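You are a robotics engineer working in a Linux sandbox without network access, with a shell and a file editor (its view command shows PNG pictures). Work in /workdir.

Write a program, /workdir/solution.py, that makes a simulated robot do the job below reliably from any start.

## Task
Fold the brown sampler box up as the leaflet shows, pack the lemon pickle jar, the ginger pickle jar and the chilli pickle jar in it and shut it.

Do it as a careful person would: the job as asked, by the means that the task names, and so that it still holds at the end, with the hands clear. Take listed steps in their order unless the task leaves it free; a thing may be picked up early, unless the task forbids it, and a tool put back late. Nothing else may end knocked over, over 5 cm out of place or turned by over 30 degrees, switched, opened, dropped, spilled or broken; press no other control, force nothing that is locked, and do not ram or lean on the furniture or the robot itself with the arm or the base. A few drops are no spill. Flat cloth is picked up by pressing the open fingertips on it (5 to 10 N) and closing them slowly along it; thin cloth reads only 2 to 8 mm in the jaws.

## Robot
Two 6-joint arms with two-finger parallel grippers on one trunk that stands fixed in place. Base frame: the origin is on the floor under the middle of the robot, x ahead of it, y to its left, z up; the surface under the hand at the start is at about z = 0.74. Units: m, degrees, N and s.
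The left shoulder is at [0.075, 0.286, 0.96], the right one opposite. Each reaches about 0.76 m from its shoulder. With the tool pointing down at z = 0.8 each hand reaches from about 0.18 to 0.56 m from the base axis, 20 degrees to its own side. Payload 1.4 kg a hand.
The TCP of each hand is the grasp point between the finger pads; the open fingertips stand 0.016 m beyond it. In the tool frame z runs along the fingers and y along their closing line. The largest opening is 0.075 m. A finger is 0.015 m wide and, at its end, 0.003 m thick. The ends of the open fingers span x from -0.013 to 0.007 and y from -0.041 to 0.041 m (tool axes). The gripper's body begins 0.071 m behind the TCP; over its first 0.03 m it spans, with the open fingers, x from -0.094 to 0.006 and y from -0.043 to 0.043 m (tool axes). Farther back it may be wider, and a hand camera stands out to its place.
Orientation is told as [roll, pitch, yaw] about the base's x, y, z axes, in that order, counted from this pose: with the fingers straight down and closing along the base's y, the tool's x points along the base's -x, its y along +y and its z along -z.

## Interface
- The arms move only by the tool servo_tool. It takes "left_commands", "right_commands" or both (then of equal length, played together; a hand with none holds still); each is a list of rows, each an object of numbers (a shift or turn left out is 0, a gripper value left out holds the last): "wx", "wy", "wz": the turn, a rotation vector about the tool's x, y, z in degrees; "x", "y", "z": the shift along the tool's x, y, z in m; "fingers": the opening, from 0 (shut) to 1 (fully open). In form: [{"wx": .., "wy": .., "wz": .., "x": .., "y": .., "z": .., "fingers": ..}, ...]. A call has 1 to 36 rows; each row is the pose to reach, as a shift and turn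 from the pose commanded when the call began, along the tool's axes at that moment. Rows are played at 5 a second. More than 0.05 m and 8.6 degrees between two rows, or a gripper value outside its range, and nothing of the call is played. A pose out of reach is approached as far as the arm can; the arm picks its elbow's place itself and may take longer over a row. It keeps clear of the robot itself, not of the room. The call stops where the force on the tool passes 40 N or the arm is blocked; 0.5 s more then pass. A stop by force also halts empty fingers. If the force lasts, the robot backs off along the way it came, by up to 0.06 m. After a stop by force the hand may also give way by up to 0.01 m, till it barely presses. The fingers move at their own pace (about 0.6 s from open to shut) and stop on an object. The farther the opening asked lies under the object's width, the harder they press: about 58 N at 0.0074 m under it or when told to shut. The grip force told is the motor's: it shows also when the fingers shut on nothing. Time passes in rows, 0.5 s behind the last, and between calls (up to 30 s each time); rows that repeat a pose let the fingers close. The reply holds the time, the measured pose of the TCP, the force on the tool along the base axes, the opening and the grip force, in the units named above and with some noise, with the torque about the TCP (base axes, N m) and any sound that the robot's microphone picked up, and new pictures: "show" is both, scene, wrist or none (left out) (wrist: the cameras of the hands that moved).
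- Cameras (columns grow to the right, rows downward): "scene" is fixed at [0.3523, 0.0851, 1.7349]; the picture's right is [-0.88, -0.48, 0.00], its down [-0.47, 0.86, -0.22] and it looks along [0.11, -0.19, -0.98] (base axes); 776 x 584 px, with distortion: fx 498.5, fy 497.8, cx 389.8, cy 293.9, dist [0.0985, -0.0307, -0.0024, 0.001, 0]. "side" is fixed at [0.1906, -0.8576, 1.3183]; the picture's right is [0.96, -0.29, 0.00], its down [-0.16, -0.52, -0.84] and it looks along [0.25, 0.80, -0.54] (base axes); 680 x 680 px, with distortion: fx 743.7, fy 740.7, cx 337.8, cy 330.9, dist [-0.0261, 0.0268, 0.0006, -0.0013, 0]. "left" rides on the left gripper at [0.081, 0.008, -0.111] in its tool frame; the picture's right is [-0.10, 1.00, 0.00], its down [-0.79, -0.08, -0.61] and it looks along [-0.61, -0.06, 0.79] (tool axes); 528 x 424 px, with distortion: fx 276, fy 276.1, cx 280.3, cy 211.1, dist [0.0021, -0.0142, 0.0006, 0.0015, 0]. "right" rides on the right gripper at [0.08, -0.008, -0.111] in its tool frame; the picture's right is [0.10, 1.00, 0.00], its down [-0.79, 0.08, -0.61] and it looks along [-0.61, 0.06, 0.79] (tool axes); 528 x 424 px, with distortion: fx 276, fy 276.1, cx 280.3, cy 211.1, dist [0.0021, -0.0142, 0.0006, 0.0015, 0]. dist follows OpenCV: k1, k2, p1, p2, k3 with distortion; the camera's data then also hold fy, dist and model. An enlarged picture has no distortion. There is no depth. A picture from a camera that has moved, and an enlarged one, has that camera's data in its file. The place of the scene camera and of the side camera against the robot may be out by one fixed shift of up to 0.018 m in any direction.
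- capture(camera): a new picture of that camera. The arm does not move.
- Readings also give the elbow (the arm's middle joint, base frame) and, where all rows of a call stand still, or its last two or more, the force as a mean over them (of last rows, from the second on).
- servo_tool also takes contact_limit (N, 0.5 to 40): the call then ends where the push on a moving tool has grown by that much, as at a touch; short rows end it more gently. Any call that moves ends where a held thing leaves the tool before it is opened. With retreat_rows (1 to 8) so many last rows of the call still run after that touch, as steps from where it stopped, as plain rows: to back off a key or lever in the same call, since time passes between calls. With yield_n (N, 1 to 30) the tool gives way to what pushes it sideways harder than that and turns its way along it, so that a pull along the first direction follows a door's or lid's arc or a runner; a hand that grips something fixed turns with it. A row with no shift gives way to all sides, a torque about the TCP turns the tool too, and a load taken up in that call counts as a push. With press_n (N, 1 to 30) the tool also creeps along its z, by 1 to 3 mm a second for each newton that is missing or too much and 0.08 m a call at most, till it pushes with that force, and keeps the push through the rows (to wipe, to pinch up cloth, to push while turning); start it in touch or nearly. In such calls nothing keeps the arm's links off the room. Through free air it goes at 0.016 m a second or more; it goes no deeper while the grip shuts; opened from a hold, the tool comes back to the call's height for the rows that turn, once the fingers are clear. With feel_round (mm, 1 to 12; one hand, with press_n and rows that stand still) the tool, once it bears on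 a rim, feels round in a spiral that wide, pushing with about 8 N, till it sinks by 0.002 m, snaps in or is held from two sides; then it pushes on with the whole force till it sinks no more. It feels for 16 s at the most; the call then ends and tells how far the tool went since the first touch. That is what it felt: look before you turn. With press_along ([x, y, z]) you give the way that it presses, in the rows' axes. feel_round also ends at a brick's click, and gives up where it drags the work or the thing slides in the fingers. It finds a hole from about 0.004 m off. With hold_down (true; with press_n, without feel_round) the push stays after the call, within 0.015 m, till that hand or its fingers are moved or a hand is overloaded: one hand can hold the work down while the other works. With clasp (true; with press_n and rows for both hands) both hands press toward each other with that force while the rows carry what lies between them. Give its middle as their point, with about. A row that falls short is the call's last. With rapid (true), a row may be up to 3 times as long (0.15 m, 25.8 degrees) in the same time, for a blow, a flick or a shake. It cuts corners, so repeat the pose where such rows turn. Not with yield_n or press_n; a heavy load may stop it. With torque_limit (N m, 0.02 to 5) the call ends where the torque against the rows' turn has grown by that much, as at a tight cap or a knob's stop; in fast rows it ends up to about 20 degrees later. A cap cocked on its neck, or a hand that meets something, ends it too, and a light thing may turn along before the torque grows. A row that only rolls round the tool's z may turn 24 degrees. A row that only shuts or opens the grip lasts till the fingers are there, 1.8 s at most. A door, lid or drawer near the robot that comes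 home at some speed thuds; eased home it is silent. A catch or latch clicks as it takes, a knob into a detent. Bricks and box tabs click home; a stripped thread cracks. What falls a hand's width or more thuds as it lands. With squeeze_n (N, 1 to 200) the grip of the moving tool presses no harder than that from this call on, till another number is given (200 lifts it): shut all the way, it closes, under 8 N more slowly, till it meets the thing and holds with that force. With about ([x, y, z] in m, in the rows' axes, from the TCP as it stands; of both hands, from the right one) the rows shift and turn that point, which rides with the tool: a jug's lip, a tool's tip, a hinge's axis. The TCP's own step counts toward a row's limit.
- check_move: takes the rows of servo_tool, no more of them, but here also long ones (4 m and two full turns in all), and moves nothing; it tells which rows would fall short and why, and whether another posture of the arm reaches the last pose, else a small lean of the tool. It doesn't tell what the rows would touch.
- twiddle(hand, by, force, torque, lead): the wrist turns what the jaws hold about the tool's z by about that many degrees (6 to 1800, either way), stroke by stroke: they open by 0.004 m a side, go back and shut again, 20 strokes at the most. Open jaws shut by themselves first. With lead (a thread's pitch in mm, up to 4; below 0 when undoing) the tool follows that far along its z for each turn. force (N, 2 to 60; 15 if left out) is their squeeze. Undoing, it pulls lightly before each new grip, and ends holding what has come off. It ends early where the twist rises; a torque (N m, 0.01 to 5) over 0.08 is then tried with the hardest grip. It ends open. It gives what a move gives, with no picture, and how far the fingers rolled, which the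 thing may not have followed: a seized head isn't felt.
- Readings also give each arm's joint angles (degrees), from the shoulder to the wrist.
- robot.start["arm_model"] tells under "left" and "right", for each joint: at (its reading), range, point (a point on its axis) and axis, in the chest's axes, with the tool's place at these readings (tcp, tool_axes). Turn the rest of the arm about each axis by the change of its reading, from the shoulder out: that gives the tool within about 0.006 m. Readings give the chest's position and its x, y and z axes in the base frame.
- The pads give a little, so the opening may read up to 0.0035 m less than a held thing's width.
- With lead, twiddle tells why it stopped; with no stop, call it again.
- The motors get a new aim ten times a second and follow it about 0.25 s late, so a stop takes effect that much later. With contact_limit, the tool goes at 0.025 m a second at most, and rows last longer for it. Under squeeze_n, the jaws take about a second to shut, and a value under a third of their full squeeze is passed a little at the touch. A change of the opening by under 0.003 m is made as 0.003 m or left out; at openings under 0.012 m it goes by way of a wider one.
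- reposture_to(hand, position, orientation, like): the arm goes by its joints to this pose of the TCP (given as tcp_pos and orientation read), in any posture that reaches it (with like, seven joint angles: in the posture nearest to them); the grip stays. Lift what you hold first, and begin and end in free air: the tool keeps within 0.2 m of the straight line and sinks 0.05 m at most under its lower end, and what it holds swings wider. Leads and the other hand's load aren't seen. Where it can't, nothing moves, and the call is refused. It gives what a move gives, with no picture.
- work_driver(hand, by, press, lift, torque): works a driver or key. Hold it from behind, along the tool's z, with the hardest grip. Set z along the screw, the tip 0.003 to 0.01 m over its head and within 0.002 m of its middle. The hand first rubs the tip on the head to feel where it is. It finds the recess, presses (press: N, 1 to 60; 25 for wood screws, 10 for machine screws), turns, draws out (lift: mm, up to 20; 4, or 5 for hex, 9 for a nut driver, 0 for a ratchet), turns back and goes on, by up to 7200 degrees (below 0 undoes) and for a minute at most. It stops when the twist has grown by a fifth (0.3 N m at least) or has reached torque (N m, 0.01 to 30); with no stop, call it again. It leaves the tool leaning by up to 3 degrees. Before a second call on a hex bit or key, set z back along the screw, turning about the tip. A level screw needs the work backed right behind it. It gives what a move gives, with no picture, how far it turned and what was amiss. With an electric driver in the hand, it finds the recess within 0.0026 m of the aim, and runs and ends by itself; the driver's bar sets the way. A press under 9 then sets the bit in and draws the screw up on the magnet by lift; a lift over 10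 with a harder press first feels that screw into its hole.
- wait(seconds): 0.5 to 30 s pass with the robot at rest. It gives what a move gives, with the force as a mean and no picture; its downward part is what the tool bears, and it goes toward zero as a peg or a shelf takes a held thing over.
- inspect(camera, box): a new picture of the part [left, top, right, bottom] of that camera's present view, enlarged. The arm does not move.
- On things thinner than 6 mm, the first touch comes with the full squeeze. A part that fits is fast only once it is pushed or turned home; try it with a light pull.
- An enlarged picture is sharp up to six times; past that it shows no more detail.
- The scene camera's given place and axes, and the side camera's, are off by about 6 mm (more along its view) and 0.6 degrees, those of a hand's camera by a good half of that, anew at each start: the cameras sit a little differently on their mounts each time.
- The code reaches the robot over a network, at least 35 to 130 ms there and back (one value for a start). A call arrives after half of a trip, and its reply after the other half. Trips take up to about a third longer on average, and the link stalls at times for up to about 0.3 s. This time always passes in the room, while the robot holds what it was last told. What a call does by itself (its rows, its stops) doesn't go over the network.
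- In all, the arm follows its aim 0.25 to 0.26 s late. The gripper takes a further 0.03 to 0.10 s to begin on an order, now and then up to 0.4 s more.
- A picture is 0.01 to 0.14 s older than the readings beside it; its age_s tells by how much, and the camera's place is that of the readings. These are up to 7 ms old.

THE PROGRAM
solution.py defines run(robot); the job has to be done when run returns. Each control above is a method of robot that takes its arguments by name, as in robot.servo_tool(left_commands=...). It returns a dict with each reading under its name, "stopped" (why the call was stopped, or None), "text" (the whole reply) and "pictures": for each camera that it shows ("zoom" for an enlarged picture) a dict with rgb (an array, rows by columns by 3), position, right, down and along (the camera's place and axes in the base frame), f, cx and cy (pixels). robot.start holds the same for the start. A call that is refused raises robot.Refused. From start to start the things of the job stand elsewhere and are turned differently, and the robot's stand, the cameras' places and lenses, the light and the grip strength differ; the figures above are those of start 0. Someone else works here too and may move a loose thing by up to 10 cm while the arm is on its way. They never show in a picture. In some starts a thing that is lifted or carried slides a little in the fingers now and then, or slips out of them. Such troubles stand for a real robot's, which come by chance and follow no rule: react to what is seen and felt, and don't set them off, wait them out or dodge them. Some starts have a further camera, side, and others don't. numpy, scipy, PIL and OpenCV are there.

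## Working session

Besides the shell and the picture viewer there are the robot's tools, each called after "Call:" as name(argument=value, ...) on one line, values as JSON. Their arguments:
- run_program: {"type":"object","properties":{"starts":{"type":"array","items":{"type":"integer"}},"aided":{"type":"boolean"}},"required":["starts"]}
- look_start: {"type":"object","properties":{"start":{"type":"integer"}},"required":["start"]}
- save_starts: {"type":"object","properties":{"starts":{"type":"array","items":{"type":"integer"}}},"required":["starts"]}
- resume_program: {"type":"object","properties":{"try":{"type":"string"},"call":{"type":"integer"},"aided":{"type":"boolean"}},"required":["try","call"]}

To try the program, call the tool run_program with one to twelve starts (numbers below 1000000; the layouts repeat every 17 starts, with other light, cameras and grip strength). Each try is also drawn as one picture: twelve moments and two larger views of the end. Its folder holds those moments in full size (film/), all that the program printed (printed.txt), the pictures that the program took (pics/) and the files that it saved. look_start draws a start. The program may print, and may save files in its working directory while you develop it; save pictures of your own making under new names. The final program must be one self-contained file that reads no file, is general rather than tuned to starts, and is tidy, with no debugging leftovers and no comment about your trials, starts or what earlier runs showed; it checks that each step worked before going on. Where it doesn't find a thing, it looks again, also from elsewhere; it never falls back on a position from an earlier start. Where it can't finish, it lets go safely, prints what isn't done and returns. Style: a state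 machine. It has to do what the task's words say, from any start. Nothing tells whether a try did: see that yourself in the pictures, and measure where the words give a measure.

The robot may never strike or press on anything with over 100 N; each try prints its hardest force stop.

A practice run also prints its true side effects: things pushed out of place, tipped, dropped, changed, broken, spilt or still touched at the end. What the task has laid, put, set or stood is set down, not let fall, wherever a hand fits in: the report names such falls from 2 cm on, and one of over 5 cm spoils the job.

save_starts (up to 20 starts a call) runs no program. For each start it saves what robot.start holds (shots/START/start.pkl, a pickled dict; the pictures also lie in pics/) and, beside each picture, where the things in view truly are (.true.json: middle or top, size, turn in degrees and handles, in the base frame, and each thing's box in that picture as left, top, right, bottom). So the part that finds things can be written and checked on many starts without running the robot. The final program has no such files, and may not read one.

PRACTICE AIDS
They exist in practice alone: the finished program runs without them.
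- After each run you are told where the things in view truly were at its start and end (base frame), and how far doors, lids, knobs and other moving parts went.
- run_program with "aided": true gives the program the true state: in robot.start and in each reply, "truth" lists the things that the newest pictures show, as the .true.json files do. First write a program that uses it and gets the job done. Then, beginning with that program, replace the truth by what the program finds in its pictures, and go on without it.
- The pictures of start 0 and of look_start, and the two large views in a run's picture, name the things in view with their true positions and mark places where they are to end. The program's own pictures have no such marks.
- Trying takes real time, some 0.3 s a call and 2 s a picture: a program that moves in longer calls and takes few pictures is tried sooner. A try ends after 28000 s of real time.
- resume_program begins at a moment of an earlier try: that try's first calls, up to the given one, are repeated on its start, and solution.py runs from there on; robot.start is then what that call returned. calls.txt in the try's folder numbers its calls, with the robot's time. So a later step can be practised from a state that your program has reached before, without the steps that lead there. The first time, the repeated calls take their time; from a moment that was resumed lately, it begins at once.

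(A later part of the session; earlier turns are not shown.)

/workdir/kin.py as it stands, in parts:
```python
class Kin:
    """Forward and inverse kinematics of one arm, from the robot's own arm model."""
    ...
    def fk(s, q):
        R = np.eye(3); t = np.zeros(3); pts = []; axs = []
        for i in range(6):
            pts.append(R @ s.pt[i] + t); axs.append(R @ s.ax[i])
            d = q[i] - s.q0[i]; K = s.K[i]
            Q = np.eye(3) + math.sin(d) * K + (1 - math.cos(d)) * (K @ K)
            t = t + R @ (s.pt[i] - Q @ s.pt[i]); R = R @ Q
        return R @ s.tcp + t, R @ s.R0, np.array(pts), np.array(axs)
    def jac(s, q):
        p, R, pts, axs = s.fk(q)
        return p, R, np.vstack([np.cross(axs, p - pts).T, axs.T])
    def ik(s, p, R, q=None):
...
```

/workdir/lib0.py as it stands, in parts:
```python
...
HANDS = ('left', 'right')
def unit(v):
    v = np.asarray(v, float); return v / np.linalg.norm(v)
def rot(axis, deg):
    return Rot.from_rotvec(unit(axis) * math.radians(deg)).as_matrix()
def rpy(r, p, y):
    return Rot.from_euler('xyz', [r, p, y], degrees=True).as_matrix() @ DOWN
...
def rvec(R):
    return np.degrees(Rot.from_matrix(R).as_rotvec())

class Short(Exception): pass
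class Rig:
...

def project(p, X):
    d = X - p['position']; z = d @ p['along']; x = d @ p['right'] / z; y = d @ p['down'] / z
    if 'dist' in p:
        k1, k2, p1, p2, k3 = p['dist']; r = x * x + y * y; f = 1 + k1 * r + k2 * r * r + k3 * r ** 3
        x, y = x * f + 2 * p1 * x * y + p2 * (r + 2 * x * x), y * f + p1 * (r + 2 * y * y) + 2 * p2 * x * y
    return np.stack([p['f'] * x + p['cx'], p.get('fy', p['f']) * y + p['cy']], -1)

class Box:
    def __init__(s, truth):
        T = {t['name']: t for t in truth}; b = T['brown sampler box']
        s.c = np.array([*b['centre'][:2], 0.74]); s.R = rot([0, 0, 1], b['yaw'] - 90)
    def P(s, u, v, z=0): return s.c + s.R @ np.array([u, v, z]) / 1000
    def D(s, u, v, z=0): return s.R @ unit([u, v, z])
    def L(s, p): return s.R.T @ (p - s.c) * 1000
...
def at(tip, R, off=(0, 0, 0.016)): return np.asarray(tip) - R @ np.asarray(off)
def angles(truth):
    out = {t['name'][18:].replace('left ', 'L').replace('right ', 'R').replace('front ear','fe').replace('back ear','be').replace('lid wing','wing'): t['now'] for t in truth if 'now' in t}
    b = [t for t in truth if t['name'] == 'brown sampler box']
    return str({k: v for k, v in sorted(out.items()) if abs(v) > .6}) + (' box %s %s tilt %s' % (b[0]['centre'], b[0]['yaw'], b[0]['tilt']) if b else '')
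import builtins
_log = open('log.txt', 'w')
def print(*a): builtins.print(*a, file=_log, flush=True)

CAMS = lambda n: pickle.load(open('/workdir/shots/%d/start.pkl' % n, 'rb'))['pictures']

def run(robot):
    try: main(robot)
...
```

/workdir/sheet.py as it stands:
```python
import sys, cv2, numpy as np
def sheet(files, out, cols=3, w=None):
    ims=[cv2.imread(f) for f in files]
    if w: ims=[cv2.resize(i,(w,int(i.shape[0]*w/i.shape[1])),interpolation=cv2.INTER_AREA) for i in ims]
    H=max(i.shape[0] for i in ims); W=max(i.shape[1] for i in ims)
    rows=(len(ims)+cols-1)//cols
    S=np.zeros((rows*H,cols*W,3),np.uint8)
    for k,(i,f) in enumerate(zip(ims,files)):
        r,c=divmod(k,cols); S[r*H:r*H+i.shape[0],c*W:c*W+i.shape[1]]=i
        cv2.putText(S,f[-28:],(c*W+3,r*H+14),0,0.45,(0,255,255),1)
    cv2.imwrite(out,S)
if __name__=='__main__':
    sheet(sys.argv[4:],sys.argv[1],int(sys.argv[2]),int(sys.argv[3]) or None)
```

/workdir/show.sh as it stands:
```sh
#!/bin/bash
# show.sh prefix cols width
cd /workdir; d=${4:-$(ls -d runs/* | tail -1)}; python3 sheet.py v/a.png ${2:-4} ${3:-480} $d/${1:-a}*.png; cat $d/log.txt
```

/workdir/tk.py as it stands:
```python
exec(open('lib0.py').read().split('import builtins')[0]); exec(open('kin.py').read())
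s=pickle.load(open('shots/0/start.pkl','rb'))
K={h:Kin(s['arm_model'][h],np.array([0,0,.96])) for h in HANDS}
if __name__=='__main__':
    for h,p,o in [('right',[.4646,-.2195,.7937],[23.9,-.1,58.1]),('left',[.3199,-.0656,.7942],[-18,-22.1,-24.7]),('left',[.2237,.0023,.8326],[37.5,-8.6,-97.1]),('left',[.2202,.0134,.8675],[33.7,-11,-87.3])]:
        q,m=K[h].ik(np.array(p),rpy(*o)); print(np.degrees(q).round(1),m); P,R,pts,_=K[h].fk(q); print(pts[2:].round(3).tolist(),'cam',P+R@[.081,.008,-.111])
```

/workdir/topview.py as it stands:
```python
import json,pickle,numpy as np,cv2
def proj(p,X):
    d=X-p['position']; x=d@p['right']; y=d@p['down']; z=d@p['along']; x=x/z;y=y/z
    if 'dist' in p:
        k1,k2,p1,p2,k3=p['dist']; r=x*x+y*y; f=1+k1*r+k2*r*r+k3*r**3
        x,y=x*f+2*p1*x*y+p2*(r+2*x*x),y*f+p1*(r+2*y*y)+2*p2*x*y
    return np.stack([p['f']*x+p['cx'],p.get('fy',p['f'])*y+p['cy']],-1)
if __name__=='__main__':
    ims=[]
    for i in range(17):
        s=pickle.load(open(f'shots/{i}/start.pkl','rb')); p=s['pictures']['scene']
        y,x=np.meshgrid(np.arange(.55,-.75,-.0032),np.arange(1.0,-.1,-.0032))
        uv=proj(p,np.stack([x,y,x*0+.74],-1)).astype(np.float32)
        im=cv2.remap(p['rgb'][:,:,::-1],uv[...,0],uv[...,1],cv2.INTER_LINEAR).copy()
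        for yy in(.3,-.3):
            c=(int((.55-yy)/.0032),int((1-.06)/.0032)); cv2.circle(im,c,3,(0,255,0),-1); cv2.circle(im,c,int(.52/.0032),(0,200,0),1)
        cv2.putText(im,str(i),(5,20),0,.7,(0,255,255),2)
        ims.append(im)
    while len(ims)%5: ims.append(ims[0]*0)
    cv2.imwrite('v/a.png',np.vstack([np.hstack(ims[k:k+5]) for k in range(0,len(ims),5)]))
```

View /workdir/v/a.png

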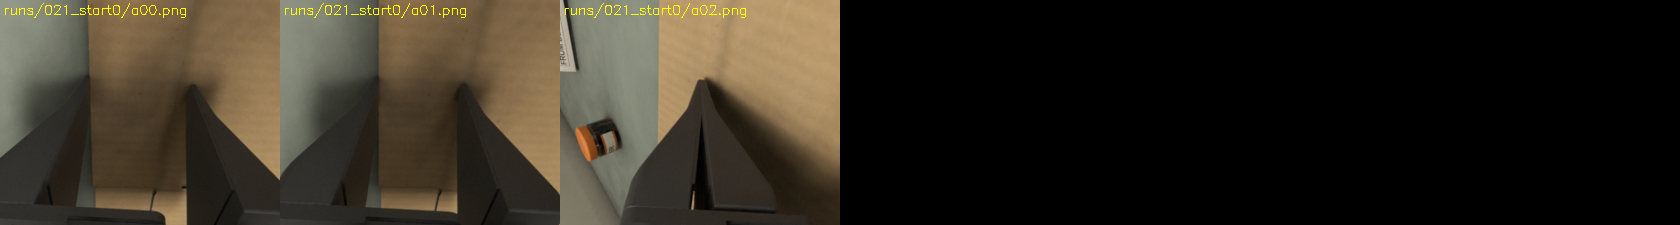

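```bash
cd /workdir && cat > fit.py <<'E'
exec(open('tk.py').read().split("if __name__")[0])
import glob
X=[];Y=[]
for f in sorted(glob.glob('runs/*/rec.pkl')):
    if '018' in f: continue
    for cmd,l in pickle.load(open(f,'rb')):
        for h in HANDS:
            if l['stopped'] or 'out of reach' in l['text']: continue
            k=K[h]; q=np.radians(np.array(l[h+'_joint angles'])[Kin.USED])
            p=np.array(l[h+'_tcp_pos']); R=rpy(*l[h+'_orientation'])
            qm,_=k.ik(p,R,q); qc,m=k.ik(*cmd[h],q)
            W=np.r_[l[h+'_ft_force'],l[h+'_torque']]
            if np.linalg.norm(W[:3])<6 or '014' in f and h=='right': continue
            J=k.jac(qm)[2]; X.append(qm-qc); Y.append(J.T@W)
X=np.array(X);Y=np.array(Y); print(len(X))
for i in range(6):
    kp=X[:,i]@Y[:,i]/(X[:,i]@X[:,i]); print(i,kp.round(1),'res',np.std(Y[:,i]-kp*X[:,i]).round(2),'range',np.degrees(np.abs(X[:,i]).max()).round(1),np.abs(Y[:,i]).max().round(2))
E
python3 fit.py
```

```text
43
0 244.4 res 0.55 range 0.5 2.89
1 425.2 res 1.26 range 1.3 9.97
2 345.9 res 1.37 range 1.1 5.67
3 10.3 res 0.45 range 5.4 1.73
4 12.2 res 0.16 range 4.2 0.94
5 9.3 res 0.08 range 1.5 0.32
```

```bash
cd /workdir
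python3 - <<'E'
l=open('lib0.py').read()
head=l[:l.index('class Short')]
proj=l[l.index('def project'):l.index('class Box')]
ang=l[l.index('def angles'):l.index('import builtins')]
rig='''
STIFF = np.array([250, 400, 350, 11, 12, 10.0])
TIP = 0.016
class Short(Exception): pass
def W(p=None, R=None, f=None, F=None, at=None): return (p, R, f, F, at)
class Rig:
    def __init__(s, robot, start):
        import glob
        s.robot = robot; s.last = robot.start; s.rec = []; s.allow = False; s.k = 0
        s.shot = pickle.load(open('/workdir/shots/%d/start.pkl' % start, 'rb')); s.cams = s.shot['pictures']
        s.kin = {h: Kin(s.shot['arm_model'][h], np.array([0, 0, .96])) for h in HANDS}
        s.cmd = {h: s.meas(h) for h in HANDS}
        if s.last['time'] > .5:
            best = None
            for f in sorted(glob.glob('/workdir/runs/*_start%d/rec.pkl' % start)):
                for cmd, l in pickle.load(open(f, 'rb')):
                    d = abs(l['time'] - s.last['time']) * .005 + sum(np.linalg.norm(np.array(l[h + '_tcp_pos']) - s.last[h + '_tcp_pos']) for h in HANDS)
                    if best is None or d <= best[0]: best = (d, cmd, f)
            s.cmd = dict(best[1]); print('resumed', round(best[0], 4), best[2])
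        s.see(robot.capture(camera='scene')['truth'])
    def see(s, truth):
        s.truth = truth
        if any(t['name'] == 'brown sampler box' for t in truth): s.B = Box(truth)
        s.ang = {t['name'][18:]: t['now'] for t in truth if 'now' in t}
    def meas(s, h): return np.array(s.last[h + '_tcp_pos']), rpy(*s.last[h + '_orientation'])
    def q(s, h): return np.radians(np.array(s.last[h + '_joint angles'])[Kin.USED])
    def force(s, h): return np.array(s.last[h + '_ft_force'])
    def torque(s, h): return np.array(s.last[h + '_torque'])
    def width(s, h): return s.last[h + '_width']
    def grip(s, h): return s.last[h + '_grip_force']
    def loaded(s, h, p, R, F, at):
        k = s.kin[h]; q, _ = k.ik(p, R, s.q(h)); p0, R0, J = k.jac(q)
        at = p + R[:, 2] * TIP if at is None else at
        p1, R1 = k.fk(q + J.T @ np.r_[F, np.cross(at - p, F)] / STIFF)[:2]
        return p + p1 - p0, R1 @ R0.T @ R
    def dense(s, h, way, step, turn):
        p0, R0 = s.cmd[h]; out = []
        for p1, R1, f, F, at in way:
            p1 = p0 if p1 is None else np.asarray(p1, float); R1 = R0 if R1 is None else R1
            if F is not None: p1, R1 = s.loaded(h, p1, R1, np.asarray(F, float), at)
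            rv = Rot.from_matrix(R0.T @ R1).as_rotvec()
            n = max(1, math.ceil(np.linalg.norm(p1 - p0) / step - 1e-6), math.ceil(math.degrees(np.linalg.norm(rv)) / turn - 1e-6))
            for k in range(1, n + 1):
                out.append((p0 + (p1 - p0) * k / n, R0 @ Rot.from_rotvec(rv * k / n).as_matrix(), f))
            p0, R0 = p1, R1
        return out
    def go(s, h=None, way=None, step=0.04, turn=8.5, say=None, **kw):
        if h: kw[h] = way
        ways = {h: s.dense(h, kw.pop(h), step, turn) for h in HANDS if h in kw}
        n = max(len(w) for w in ways.values())
        for h in ways: ways[h] += [ways[h][-1]] * (n - len(ways[h]))
        for a in range(0, n, 36):
            args = dict(kw)
            for h, w in ways.items():
                p0, R0 = s.cmd[h]; rows = []
                for p, R, f in w[a:a + 36]:
                    row = dict(zip(('x', 'y', 'z', 'wx', 'wy', 'wz'), map(float, [*(R0.T @ (p - p0)), *rvec(R0.T @ R)])))
                    if f is not None: row['fingers'] = float(min(1, max(0, f / .075)))
                    rows.append(row)
                args[h + '_commands'] = rows
            s.last = s.robot.servo_tool(**args)
            odd = [l for l in s.last['text'].split('\\n') if not l.startswith(('left_', 'right_', 'chest', 'time', 'left joints', 'right joints', 'stops so far'))]
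            bad = s.last['stopped'] or 'out of reach' in s.last['text']
            for h, w in ways.items():
                s.cmd[h] = s.meas(h) if bad else w[a:a + 36][-1][:2]
            s.rec.append((dict(s.cmd), {k: v for k, v in s.last.items() if k != 'pictures'})); pickle.dump(s.rec, open('rec.pkl', 'wb'))
            if odd: print('   !', odd)
            if bad and not s.allow:
                for h in ways: s.tell(h, say or '')
                raise Short()
            if bad: break
        if say is not None:
            for h in ways: s.tell(h, say)
        return s.last
    def tell(s, h, say=''):
        p, R = s.meas(h); B = s.B; r = lambda x, n=0: ' '.join(('%%.%df' % n) % v for v in x)
        print('%-7s t%.1f %s tip(%s) z(%s) F(%s) T(%s) w%.1f g%.0f' % (say, s.last['time'], h[0], r(B.L(p + R[:, 2] * TIP)), r(B.R.T @ R[:, 2], 2), r(B.R.T @ s.force(h)), r(B.R.T @ s.torque(h), 1), s.width(h) * 1000, s.grip(h)))
    def look(s, cam, centre=(0, 0, 20), half=.16, box=None, name=''):
        if cam in HANDS: box = box or (70, 50, 490, 386)
        else:
            c = s.cams[cam]; X = s.B.P(*centre); uv = project(c, X); r = half * c['f'] / ((X - c['position']) @ c['along'])
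            H, Wd = c['rgb'].shape[:2]; rx = r * Wd / H
            box = [max(0, uv[0] - rx), max(0, uv[1] - r), min(Wd, uv[0] + rx), min(H, uv[1] + r)]
        out = s.robot.inspect(camera=cam, box=[int(b) for b in box]); p = out['pictures']['zoom']; s.see(out['truth'])
        cv2.imwrite('a%02d.png' % s.k, p['rgb'][:, :, ::-1]); print('  >>', s.k, name, angles(out['truth'])); s.k += 1
        return p
    def squeeze(s, h, n, tries=5):
        for i in range(tries):
            w0 = s.width(h); s.go(h, [W(f=0)], squeeze_n=n)
            if s.grip(h) > .75 * n and abs(s.width(h) - w0) < .002 or s.width(h) < .001: break
        s.tell(h, 'squeeze')
class Box:
    def __init__(s, truth):
        T = {t['name']: t for t in truth}; b = T['brown sampler box']
        s.c = np.array([*b['centre'][:2], 0.74]); s.R = rot([0, 0, 1], b['yaw'] - 90)
    def P(s, u, v, z=0): return s.c + s.R @ np.array([u, v, z]) / 1000
    def D(s, u, v, z=0): return s.R @ unit([u, v, z])
    def L(s, p): return s.R.T @ (p - s.c) * 1000
def frame(z, x):
    z = unit(z); x = unit(np.asarray(x, float) - z * (z @ x)); return np.stack([x, np.cross(z, x), z], 1)
UP = np.array([0, 0, 1.0])
class Hinge:
    """O on the crease, o outward, n inside normal, cam = side of the camera along the crease."""
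    def __init__(s, O, o, n, cam): s.O, s.o, s.n, s.x = O, o, n, cam
    def dir(s, e): return s.o * math.cos(math.radians(e)) + s.n * math.sin(math.radians(e))
    def R(s, e, pitch=0):
        c, t = math.cos(math.radians(pitch)), math.sin(math.radians(pitch))
        return frame(-s.dir(e) * c - s.x * t, s.x)
    def pt(s, a, b=0): return s.O + (s.o * a + s.n * b) / 1000
    def inner(s, tip, e, w, f=None, F=None, pitch=0, at=None):
        R = s.R(e, pitch); mid = tip + s.dir(e - 90) * w / 2000
        return W(mid - R[:, 2] * TIP, R, (w if f is None else f) / 1000, F, mid if at == 'mid' else tip)
    def arc(s, e, f, r=22, pitch=0, F=None, side=0):
        R = s.R(e, pitch); return W(s.O + s.dir(e) * r / 1000 + s.dir(e + 90) * side / 1000 - R[:, 2] * TIP, R, f / 1000, F)
def steps(a, b, d=8): return list(np.linspace(a, b, int(math.ceil(abs(b - a) / d)) + 1))[1:]
'''
tail='''import builtins
_log = open('log.txt', 'w')
def print(*a): builtins.print(*a, file=_log, flush=True)
def run(robot):
    try: main(robot)
    except Short: print('MOVE FELL SHORT')
'''
open('lib1.py','w').write(head+open('kin.py').read()+rig+proj+ang+tail)
E
cat > prim.py <<'E'
def tips(g, h, H):
    p, R = g.meas(h); y = R[:, 1] * np.sign(R[:, 1] @ H.o); m = p + R[:, 2] * TIP
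    return m - y * g.width(h) / 2, m + y * g.width(h) / 2
def claw(g, h, H, L, top=140, P=28, S=24, stages=5, e=87.0):
    """H.O on the card's mid plane at the crease, L = flap width"""
    w = min(75, L + 24); a0 = L + 10 - w
    g.go(h, [H.inner(H.pt(a0, 25), e, w), H.inner(H.pt(a0, 6), e, w)], say='over')
    z = 0
    def press(a, e, w, n=P): return H.inner(H.pt(a, z), e, w, F=-H.n * n, at='mid')
    g.go(h, [H.inner(H.pt(a0, 1), e, w), press(a0, e, w, 10), press(a0, e, w, 20)], say='press')
    axis = np.cross(H.o, H.n)
    for i in range(6):
        F = g.force(h) @ H.n; cp = (g.torque(h) @ axis) / max(F, 5) * 1000
        print('   cp', round(cp), round(F), e)
        if -w * .25 < cp < w * .2: break
        e += 1.0 if cp > 0 else -1.0
        g.go(h, [press(a0, e, w, 20)])
    e -= 1
    g.go(h, [press(-12, e, L + 12, P * .8), press(-5, e, L + 4, P)], say='close')
    g.squeeze(h, S)
    for stage in range(stages):
        tip = tips(g, h, H)[0]; w = g.width(h) * 1000
        if w < 8: break
        tip = tip + H.n * (g.force(h) @ H.n) * 0
        g.go(h, [H.inner(tip, x, w, 0, F=-H.n * P) for x in [e + 2] + steps(e + 2, top, 6)], say='lift'); g.look(h)
        if g.width(h) * 1000 < w - 10: return False
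        e = 90
        g.go(h, [H.inner(tip, x, L + 8, F=-H.n * P * .7) for x in [top] + steps(top, e)], say='back'); g.look(h)
        g.go(h, [H.inner(tip, e, w, F=-H.n * P)]); g.squeeze(h, S); g.look(h)
    return g.width(h) < .008
E
cat > e7.py <<'E'
def main(robot):
    g=Rig(robot,0); B=g.B
    H=Hinge(B.P(0,-81.5,1.5),B.D(0,-1),UP,B.D(-1,0))
    claw(g,'right',H,49.5)
E
cat lib1.py prim.py e7.py > solution.py
```

```text
(no output)
```

Call:
resume_program(try="015_start0", call=2, aided=true)

```text
start 0: the program ran to its end; ended at 75 s after 44 calls; force stops 0; side effects: sampler is still touched; sampler left side is still touched; picture: runs/022_start0/film.png
truly, at the start (base frame, m): brown sampler box middle [0.341, -0.12, 0.741], turned 148.0 degrees; lemon pickle jar middle [0.472, 0.058, 0.76], turned 74.0 degrees; brown sampler box inside top [0.34, -0.122, 0.743], turned 148.0 degrees; ginger pickle jar middle [0.641, -0.131, 0.76], turned -167.0 degrees; chilli pickle jar middle [0.616, 0.123, 0.76], turned -70.0 degrees; brown sampler box back wall middle [0.282, -0.215, 0.741], turned to -0.0 degrees (shut 90.0, open 0.0); brown sampler box left back ear middle [0.372, -0.27, 0.741], turned to 0.0 degrees (shut 90.0, open 0.0); brown sampler box left side middle [0.431, -0.176, 0.741], turned to 0.0 degrees (shut 90.0, open 0.0); brown sampler box lid middle [0.226, -0.305, 0.741], turned to 0.0 degrees (shut 90.0, open 0.0); brown sampler box right back ear middle [0.192, -0.158, 0.741], turned to 0.0 degrees (shut 90.0, open 0.0); brown sampler box left lid wing middle [0.306, -0.358, 0.741], turned to 0.0 degrees (shut 90.0, open 0.0); brown sampler box right front ear middle [0.31, 0.031, 0.741], turned to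 -0.0 degrees (shut 90.0, open 0.0); brown sampler box right side middle [0.25, -0.064, 0.741], turned to 0.0 degrees (shut 90.0, open 0.0); brown sampler box front wall middle [0.399, -0.026, 0.741], turned to -0.0 degrees (shut 90.0, open 0.0); brown sampler box left front ear middle [0.49, -0.081, 0.741], turned to -0.0 degrees (shut 90.0, open 0.0); brown sampler box right lid wing middle [0.143, -0.257, 0.741], turned to 0.0 degrees (shut 90.0, open 0.0)
truly, at the end (base frame, m): brown sampler box middle [0.345, -0.123, 0.741], turned 148.0 degrees; lemon pickle jar middle [0.472, 0.058, 0.76], turned 74.0 degrees; brown sampler box inside top [0.344, -0.124, 0.743], turned 148.0 degrees; ginger pickle jar middle [0.641, -0.131, 0.76], turned -167.0 degrees; chilli pickle jar middle [0.616, 0.123, 0.76], turned -70.0 degrees; brown sampler box left side middle [0.417, -0.167, 0.766], turned to 82.8 degrees (shut 90.0, open 0.0); brown sampler box left back ear middle [0.358, -0.261, 0.766], turned to 0.1 degrees (shut 90.0, open 0.0); brown sampler box left front ear middle [0.477, -0.072, 0.766], turned to 0.0 degrees (shut 90.0, open 0.0); brown sampler box back wall middle [0.286, -0.217, 0.742], turned to 0.2 degrees (shut 90.0, open 0.0); brown sampler box front wall middle [0.404, -0.028, 0.742], turned to 0.7 degrees (shut 90.0, open 0.0); brown sampler box wall top middle [0.419, -0.005, 0.742], turned to -0.0 degrees (shut 90.0, open 0.0); brown sampler box inner wall middle [0.434, 0.019, 0.743], turned to -0.0 degrees (shut 90.0, open 0.0); brown sampler box right side middle [0.255, -0.066, 0.742], turned to 0.0 degrees (shut 90.0, open 0.0); brown sampler box left lid wing middle [0.31, -0.36, 0.742], turned to 0.2 degrees (shut 90.0, open 0.0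); brown sampler box right back ear middle [0.197, -0.16, 0.742], turned to 0.1 degrees (shut 90.0, open 0.0); brown sampler box right front ear middle [0.315, 0.029, 0.742], turned to -0.0 degrees (shut 90.0, open 0.0)
truly, parts that move: brown sampler box back wall turns from 90 (shut) to 0 (open) degrees: -0 at the start, -0 to 1.4 on the way, 0.2 at the end; brown sampler box left back ear turns from 90 (shut) to 0 (open) degrees: 0 at the start, 0 to 0.1 on the way, 0.1 at the end; brown sampler box left side turns from 90 (shut) to 0 (open) degrees: 0 at the start, 0 to 83.2 on the way, 82.8 at the end; brown sampler box lid turns from 90 (shut) to 0 (open) degrees: 0 at the start, -0.3 to 0 on the way, -0.2 at the end; brown sampler box right back ear turns from 90 (shut) to 0 (open) degrees: 0 at the start, 0 to 0.1 on the way, 0.1 at the end; brown sampler box left lid wing turns from 90 (shut) to 0 (open) degrees: 0 at the start, 0 to 0.2 on the way, 0.2 at the end; brown sampler box right front ear turns from 90 (shut) to 0 (open) degrees: -0 at the start, -0 to -0 on the way, -0 at the end; brown sampler box right side turns from 90 (shut) to 0 (open) degrees: 0 at the start, 0 to 0 on the way, 0 at the end
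```

```bash
cd /workdir && ./show.sh a 6 280
```

```text
resumed 0.0 /workdir/runs/015_start0/rec.pkl
over    t4.2 r tip(0 -104 6) z(0.00 0.06 -1.00) F(-1 1 1) T(0.0 -0.0 0.0) w74.9 g0
press   t5.4 r tip(0 -105 -1) z(-0.00 0.04 -1.00) F(-3 3 19) T(-0.6 -0.1 -0.0) w74.6 g0
   cp 33 19 87.0
   cp 8 19 88.0
close   t7.3 r tip(2 -104 -2) z(0.01 0.05 -1.00) F(-0 1 26) T(-0.3 -0.0 0.0) w53.8 g2
squeeze t13.8 r tip(2 -106 -2) z(0.01 0.05 -1.00) F(-3 -1 25) T(0.4 -0.0 0.0) w45.5 g23
lift    t16.5 r tip(-4 -93 14) z(-0.02 -0.75 -0.67) F(-0 3 34) T(0.6 -0.3 -0.2) w45.2 g19
  >> 0  {'Lside': 52.4} box [0.344, -0.122, 0.741] 148.0 tilt 0
back    t18.9 r tip(1 -110 0) z(-0.01 -0.01 -1.00) F(-3 1 21) T(0.5 -0.0 0.0) w57.1 g0
  >> 1  {'Lside': 13.8} box [0.344, -0.122, 0.743] 148.0 tilt 1
squeeze t26.1 r tip(2 -103 -1) z(-0.01 -0.00 -1.00) F(-2 1 27) T(0.7 -0.1 0.0) w45.5 g20
  >> 2  {'Lside': 13.1, 'back wall': 1.0} box [0.344, -0.122, 0.745] 148.0 tilt 2
lift    t28.7 r tip(-4 -89 13) z(-0.02 -0.74 -0.67) F(-2 6 36) T(0.7 -0.3 -0.3) w44.6 g20
  >> 3  {'Lside': 60.4} box [0.344, -0.122, 0.741] 148.0 tilt 0
back    t31.1 r tip(1 -110 0) z(-0.00 -0.01 -1.00) F(-1 -0 22) T(0.6 -0.0 0.0) w57.8 g0
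  >> 4  {'Lside': 16.9, 'back wall': 1.0} box [0.344, -0.122, 0.745] 148.0 tilt 2
squeeze t38.3 r tip(2 -103 -1) z(0.00 -0.00 -1.00) F(-2 0 29) T(0.7 -0.1 0.0) w44.9 g20
  >> 5  {'Lside': 15.8, 'back wall': 1.2} box [0.345, -0.122, 0.745] 148.0 tilt 3
lift    t41.4 r tip(-5 -88 14) z(-0.02 -0.75 -0.67) F(-0 5 34) T(0.5 -0.2 -0.1) w43.9 g22
  >> 6  {'Lside': 63.2} box [0.344, -0.122, 0.741] 148.0 tilt 0
back    t43.9 r tip(1 -110 0) z(-0.00 -0.00 -1.00) F(-3 1 22) T(0.6 -0.1 0.0) w57.8 g0
  >> 7  {'Lside': 19.0, 'back wall': 1.0} box [0.345, -0.122, 0.745] 148.0 tilt 2
squeeze t51.1 r tip(1 -103 -1) z(0.00 -0.00 -1.00) F(-0 -1 29) T(0.7 -0.0 -0.0) w44.9 g23
  >> 8  {'Lside': 17.8, 'back wall': 1.4, 'front wall': 0.8} box [0.345, -0.122, 0.746] 148.0 tilt 3
lift    t54.2 r tip(-5 -89 14) z(-0.01 -0.74 -0.67) F(1 5 34) T(0.4 -0.3 -0.1) w43.9 g22
  >> 9  {'Lside': 64.3, 'front wall': 0.8} box [0.345, -0.122, 0.741] 148.0 tilt 0
back    t56.7 r tip(-1 -109 0) z(-0.00 -0.01 -1.00) F(-2 2 21) T(0.6 -0.1 0.0) w57.8 g0
  >> 10  {'Lside': 25.2, 'front wall': 0.8} box [0.345, -0.122, 0.742] 148.0 tilt 0
squeeze t64.2 r tip(0 -101 -0) z(-0.00 0.01 -1.00) F(-2 1 27) T(0.7 -0.1 0.0) w42.9 g21
  >> 11  {'Lside': 24.7, 'front wall': 0.8} box [0.345, -0.122, 0.742] 148.0 tilt 0
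lift    t67.6 r tip(-6 -87 13) z(-0.02 -0.74 -0.67) F(-0 4 33) T(0.4 -0.3 -0.1) w40.3 g21
  >> 12  {'Lside': 76.4, 'front wall': 0.8} box [0.345, -0.122, 0.741] 148.0 tilt 0
back    t70.0 r tip(-1 -108 0) z(-0.01 -0.00 -1.00) F(-3 3 18) T(0.5 -0.0 0.0) w57.4 g0
  >> 13  {'Lside': 34.9, 'front wall': 0.7} box [0.345, -0.122, 0.741] 148.0 tilt 0
squeeze t75.3 r tip(-2 -83 -1) z(-0.00 0.08 -1.00) F(-2 5 28) T(0.4 -0.3 0.2) w2.6 g25
  >> 14  {'Lside': 82.8, 'front wall': 0.7} box [0.345, -0.123, 0.741] 148.0 tilt 0
```

```bash
cd /workdir && cat > e8.py <<'E'
def main(robot):
    g=Rig(robot,0); B=g.B; h='right'
    H=Hinge(B.P(0,-81.5,1.5),B.D(0,-1),UP,B.D(-1,0))
    g.go(h,[H.arc(88,14,r=2),H.arc(88,14,r=15)],say='regrip')
    g.go(h,[H.arc(88,0,r=15)]*2,squeeze_n=200,say='pinch')
    e=88
    for top,back,hold in ((105,72,0),(105,75,12),(120,85,0),(135,95,0),(148,105,0)):
        g.go(h,[H.arc(x,0,r=15) for x in steps(e,top)],say='bend')
        if hold: robot.wait(seconds=hold)
        g.look(h,name='bent')
        g.go(h,[H.arc(x,0,r=15) for x in steps(top,back)]+[H.arc(back,40,r=25)],say='back'); g.look(h,name='free')
        robot.wait(seconds=8); g.see(robot.capture(camera=h)['truth']); print('waited',angles(g.truth)); e=back
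        if top<148: g.go(h,[H.arc(e,10,r=15),H.arc(e,0,r=15),H.arc(e,0,r=15)])
E
cat lib1.py prim.py e8.py > solution.py; tail -3 runs/022_start0/calls.txt
```

```text
44 74.4 s servo_tool
45 75.3 s servo_tool
46 75.4 s inspect
```

Call:
resume_program(try="022_start0", call=45, aided=true)

```text
start 0: the program ran to its end; ended at 161 s after 38 calls; force stops 0; side effects: sampler left side is still touched; picture: runs/023_start0/film.png
truly, at the start (base frame, m): brown sampler box middle [0.341, -0.12, 0.741], turned 148.0 degrees; lemon pickle jar middle [0.472, 0.058, 0.76], turned 74.0 degrees; brown sampler box inside top [0.34, -0.122, 0.743], turned 148.0 degrees; ginger pickle jar middle [0.641, -0.131, 0.76], turned -167.0 degrees; chilli pickle jar middle [0.616, 0.123, 0.76], turned -70.0 degrees; brown sampler box back wall middle [0.282, -0.215, 0.741], turned to -0.0 degrees (shut 90.0, open 0.0); brown sampler box left back ear middle [0.372, -0.27, 0.741], turned to 0.0 degrees (shut 90.0, open 0.0); brown sampler box left side middle [0.431, -0.176, 0.741], turned to 0.0 degrees (shut 90.0, open 0.0); brown sampler box lid middle [0.226, -0.305, 0.741], turned to 0.0 degrees (shut 90.0, open 0.0); brown sampler box right back ear middle [0.192, -0.158, 0.741], turned to 0.0 degrees (shut 90.0, open 0.0); brown sampler box left lid wing middle [0.306, -0.358, 0.741], turned to 0.0 degrees (shut 90.0, open 0.0); brown sampler box right front ear middle [0.31, 0.031, 0.741], turned to -0.0 degrees (shut 90.0, open 0.0); brown sampler box right side middle [0.25, -0.064, 0.741], turned to 0.0 degrees (shut 90.0, open 0.0); brown sampler box front wall middle [0.399, -0.026, 0.741], turned to -0.0 degrees (shut 90.0, open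 0.0); brown sampler box left front ear middle [0.49, -0.081, 0.741], turned to -0.0 degrees (shut 90.0, open 0.0); brown sampler box right lid wing middle [0.143, -0.257, 0.741], turned to 0.0 degrees (shut 90.0, open 0.0)
truly, at the end (base frame, m): brown sampler box middle [0.352, -0.123, 0.741], turned 150.0 degrees; lemon pickle jar middle [0.472, 0.058, 0.76], turned 74.0 degrees; brown sampler box inside top [0.351, -0.124, 0.743], turned 150.0 degrees; ginger pickle jar middle [0.641, -0.131, 0.76], turned -167.0 degrees; chilli pickle jar middle [0.616, 0.123, 0.76], turned -70.0 degrees; brown sampler box left side middle [0.425, -0.165, 0.766], turned to 83.3 degrees (shut 90.0, open 0.0); brown sampler box left back ear middle [0.37, -0.261, 0.766], turned to -2.4 degrees (shut 90.0, open 0.0); brown sampler box left front ear middle [0.482, -0.069, 0.766], turned to -2.4 degrees (shut 90.0, open 0.0); brown sampler box back wall middle [0.296, -0.219, 0.741], turned to -0.0 degrees (shut 90.0, open 0.0); brown sampler box front wall middle [0.408, -0.026, 0.742], turned to 0.0 degrees (shut 90.0, open 0.0); brown sampler box wall top middle [0.422, -0.002, 0.742], turned to -0.0 degrees (shut 90.0, open 0.0); brown sampler box right side middle [0.26, -0.069, 0.742], turned to 1.0 degrees (shut 90.0, open 0.0); brown sampler box inner wall middle [0.435, 0.021, 0.742], turned to 0.0 degrees (shut 90.0, open 0.0); brown sampler box right back ear middle [0.204, -0.165, 0.742], turned to 0.1 degrees (shut 90.0, open 0.0); brown sampler box left lid wing middle [0.324, -0.362, 0.742], turned to 0.2 degrees (shut 90.0, open 0.0); brown sampler box right front ear middle [0.317, 0.028, 0.742], turned to 0.2 degrees (shut 90.0, open 0.0)
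truly, parts that move: brown sampler box back wall turns from 90 (shut) to 0 (open) degrees: -0 at the start, -0.2 to 1.4 on the way, -0 at the end; brown sampler box left back ear turns from 90 (shut) to 0 (open) degrees: 0 at the start, -10.3 to 0.1 on the way, -2.4 at the end; brown sampler box left side turns from 90 (shut) to 0 (open) degrees: 0 at the start, 0 to 143.9 on the way, 83.3 at the end; brown sampler box lid turns from 90 (shut) to 0 (open) degrees: 0 at the start, -0.3 to 0 on the way, -0 at the end; brown sampler box right back ear turns from 90 (shut) to 0 (open) degrees: 0 at the start, 0 to 0.2 on the way, 0.1 at the end; brown sampler box left lid wing turns from 90 (shut) to 0 (open) degrees: 0 at the start, 0 to 0.2 on the way, 0.2 at the end; brown sampler box right front ear turns from 90 (shut) to 0 (open) degrees: -0 at the start, -0 to 0.2 on the way, 0.2 at the end; brown sampler box right side turns from 90 (shut) to 0 (open) degrees: 0 at the start, 0 to 3.8 on the way, 1 at the end
```

```bash
cd /workdir && ./show.sh a 5 300
```

```text
resumed 0.0001 /workdir/runs/022_start0/rec.pkl
regrip  t76.5 r tip(-2 -79 15) z(-0.01 0.05 -1.00) F(0 -1 -2) T(0.1 -0.0 -0.0) w13.9 g2
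pinch   t78.3 r tip(-1 -80 17) z(-0.01 0.05 -1.00) F(-2 3 1) T(0.1 -0.1 0.0) w2.0 g58
bend    t79.6 r tip(-1 -74 15) z(-0.00 -0.24 -0.97) F(5 -2 0) T(0.5 0.2 -0.0) w2.0 g58
  >> 0 bent {'Lside': 98.7, 'Rside': 3.8, 'back wall': 1.1} box [0.342, -0.122, 0.747] 148.0 tilt 4
back    t82.1 r tip(0 -92 24) z(-0.00 0.31 -0.95) F(-1 0 0) T(-0.1 0.0 0.0) w40.3 g0
  >> 1 free {'Lside': 50.3, 'Rside': 1.4} box [0.35, -0.121, 0.742] 147.0 tilt 0
waited {'Lside': 50.3, 'Rside': 1.4} box [0.35, -0.121, 0.742] 147.0 tilt 0
bend    t93.9 r tip(-6 -61 27) z(-0.01 -0.21 -0.98) F(4 10 31) T(0.4 -0.1 -0.1) w2.0 g58
  >> 2 bent {'Lside': 101.9, 'Rside': 1.2} box [0.34, -0.115, 0.741] 147.0 tilt 0
back    t108.4 r tip(-3 -96 25) z(-0.01 0.26 -0.97) F(-3 2 -1) T(-0.1 -0.1 -0.0) w40.3 g0
  >> 3 free {'Lside': 59.5, 'Rside': 1.2} box [0.34, -0.115, 0.741] 147.0 tilt 0
waited {'Lside': 59.5, 'Rside': 1.2} box [0.34, -0.115, 0.741] 147.0 tilt 0
bend    t120.7 r tip(-4 -86 24) z(0.00 -0.52 -0.85) F(0 6 15) T(0.1 -0.3 0.1) w2.0 g58
  >> 4 bent {'Lside': 121.6, 'Rside': 1.1} box [0.357, -0.129, 0.741] 148.0 tilt 0
back    t122.7 r tip(-2 -71 25) z(-0.00 0.08 -1.00) F(-0 0 -1) T(-0.0 0.0 0.0) w40.3 g0
  >> 5 free {'Lside': 68.2, 'Rside': 1.1} box [0.353, -0.127, 0.741] 149.0 tilt 0
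waited {'Lside': 68.0, 'Rside': 1.1} box [0.353, -0.127, 0.741] 149.0 tilt 0
bend    t135.3 r tip(-2 -65 18) z(-0.02 -0.72 -0.69) F(3 2 5) T(0.2 0.0 -0.1) w2.0 g58
  >> 6 bent {'Lbe': -1.5, 'Lfe': -1.5, 'Lside': 136.2, 'Rside': 1.0} box [0.358, -0.126, 0.741] 148.0 tilt 0
back    t137.9 r tip(-5 -69 25) z(-0.00 -0.10 -1.00) F(0 -1 -1) T(-0.0 0.0 0.0) w40.3 g0
  >> 7 free {'Lbe': -1.3, 'Lfe': -1.3, 'Lside': 77.0, 'Rside': 1.0} box [0.354, -0.125, 0.741] 149.0 tilt 0
waited {'Lbe': -1.3, 'Lfe': -1.3, 'Lside': 76.5, 'Rside': 1.0} box [0.354, -0.125, 0.741] 149.0 tilt 0
bend    t150.3 r tip(-4 -62 16) z(-0.02 -0.86 -0.52) F(-2 2 12) T(1.4 -0.4 0.1) w3.6 g58
  >> 8 bent {'Lbe': -10.3, 'Lfe': -10.2, 'Lside': 143.9, 'Rside': 1.0} box [0.357, -0.124, 0.741] 149.0 tilt 0
back    t152.5 r tip(-7 -66 25) z(-0.01 -0.27 -0.96) F(1 -0 -2) T(-0.0 -0.0 0.0) w40.3 g0
  >> 9 free {'Lbe': -2.4, 'Lfe': -2.4, 'Lside': 84.4, 'Rside': 1.0} box [0.352, -0.123, 0.741] 150.0 tilt 0
waited {'Lbe': -2.4, 'Lfe': -2.4, 'Lside': 83.3, 'Rside': 1.0} box [0.352, -0.123, 0.741] 150.0 tilt 0
```

```bash
cd /workdir
python3 topview.py
```

```text
(no output)
```

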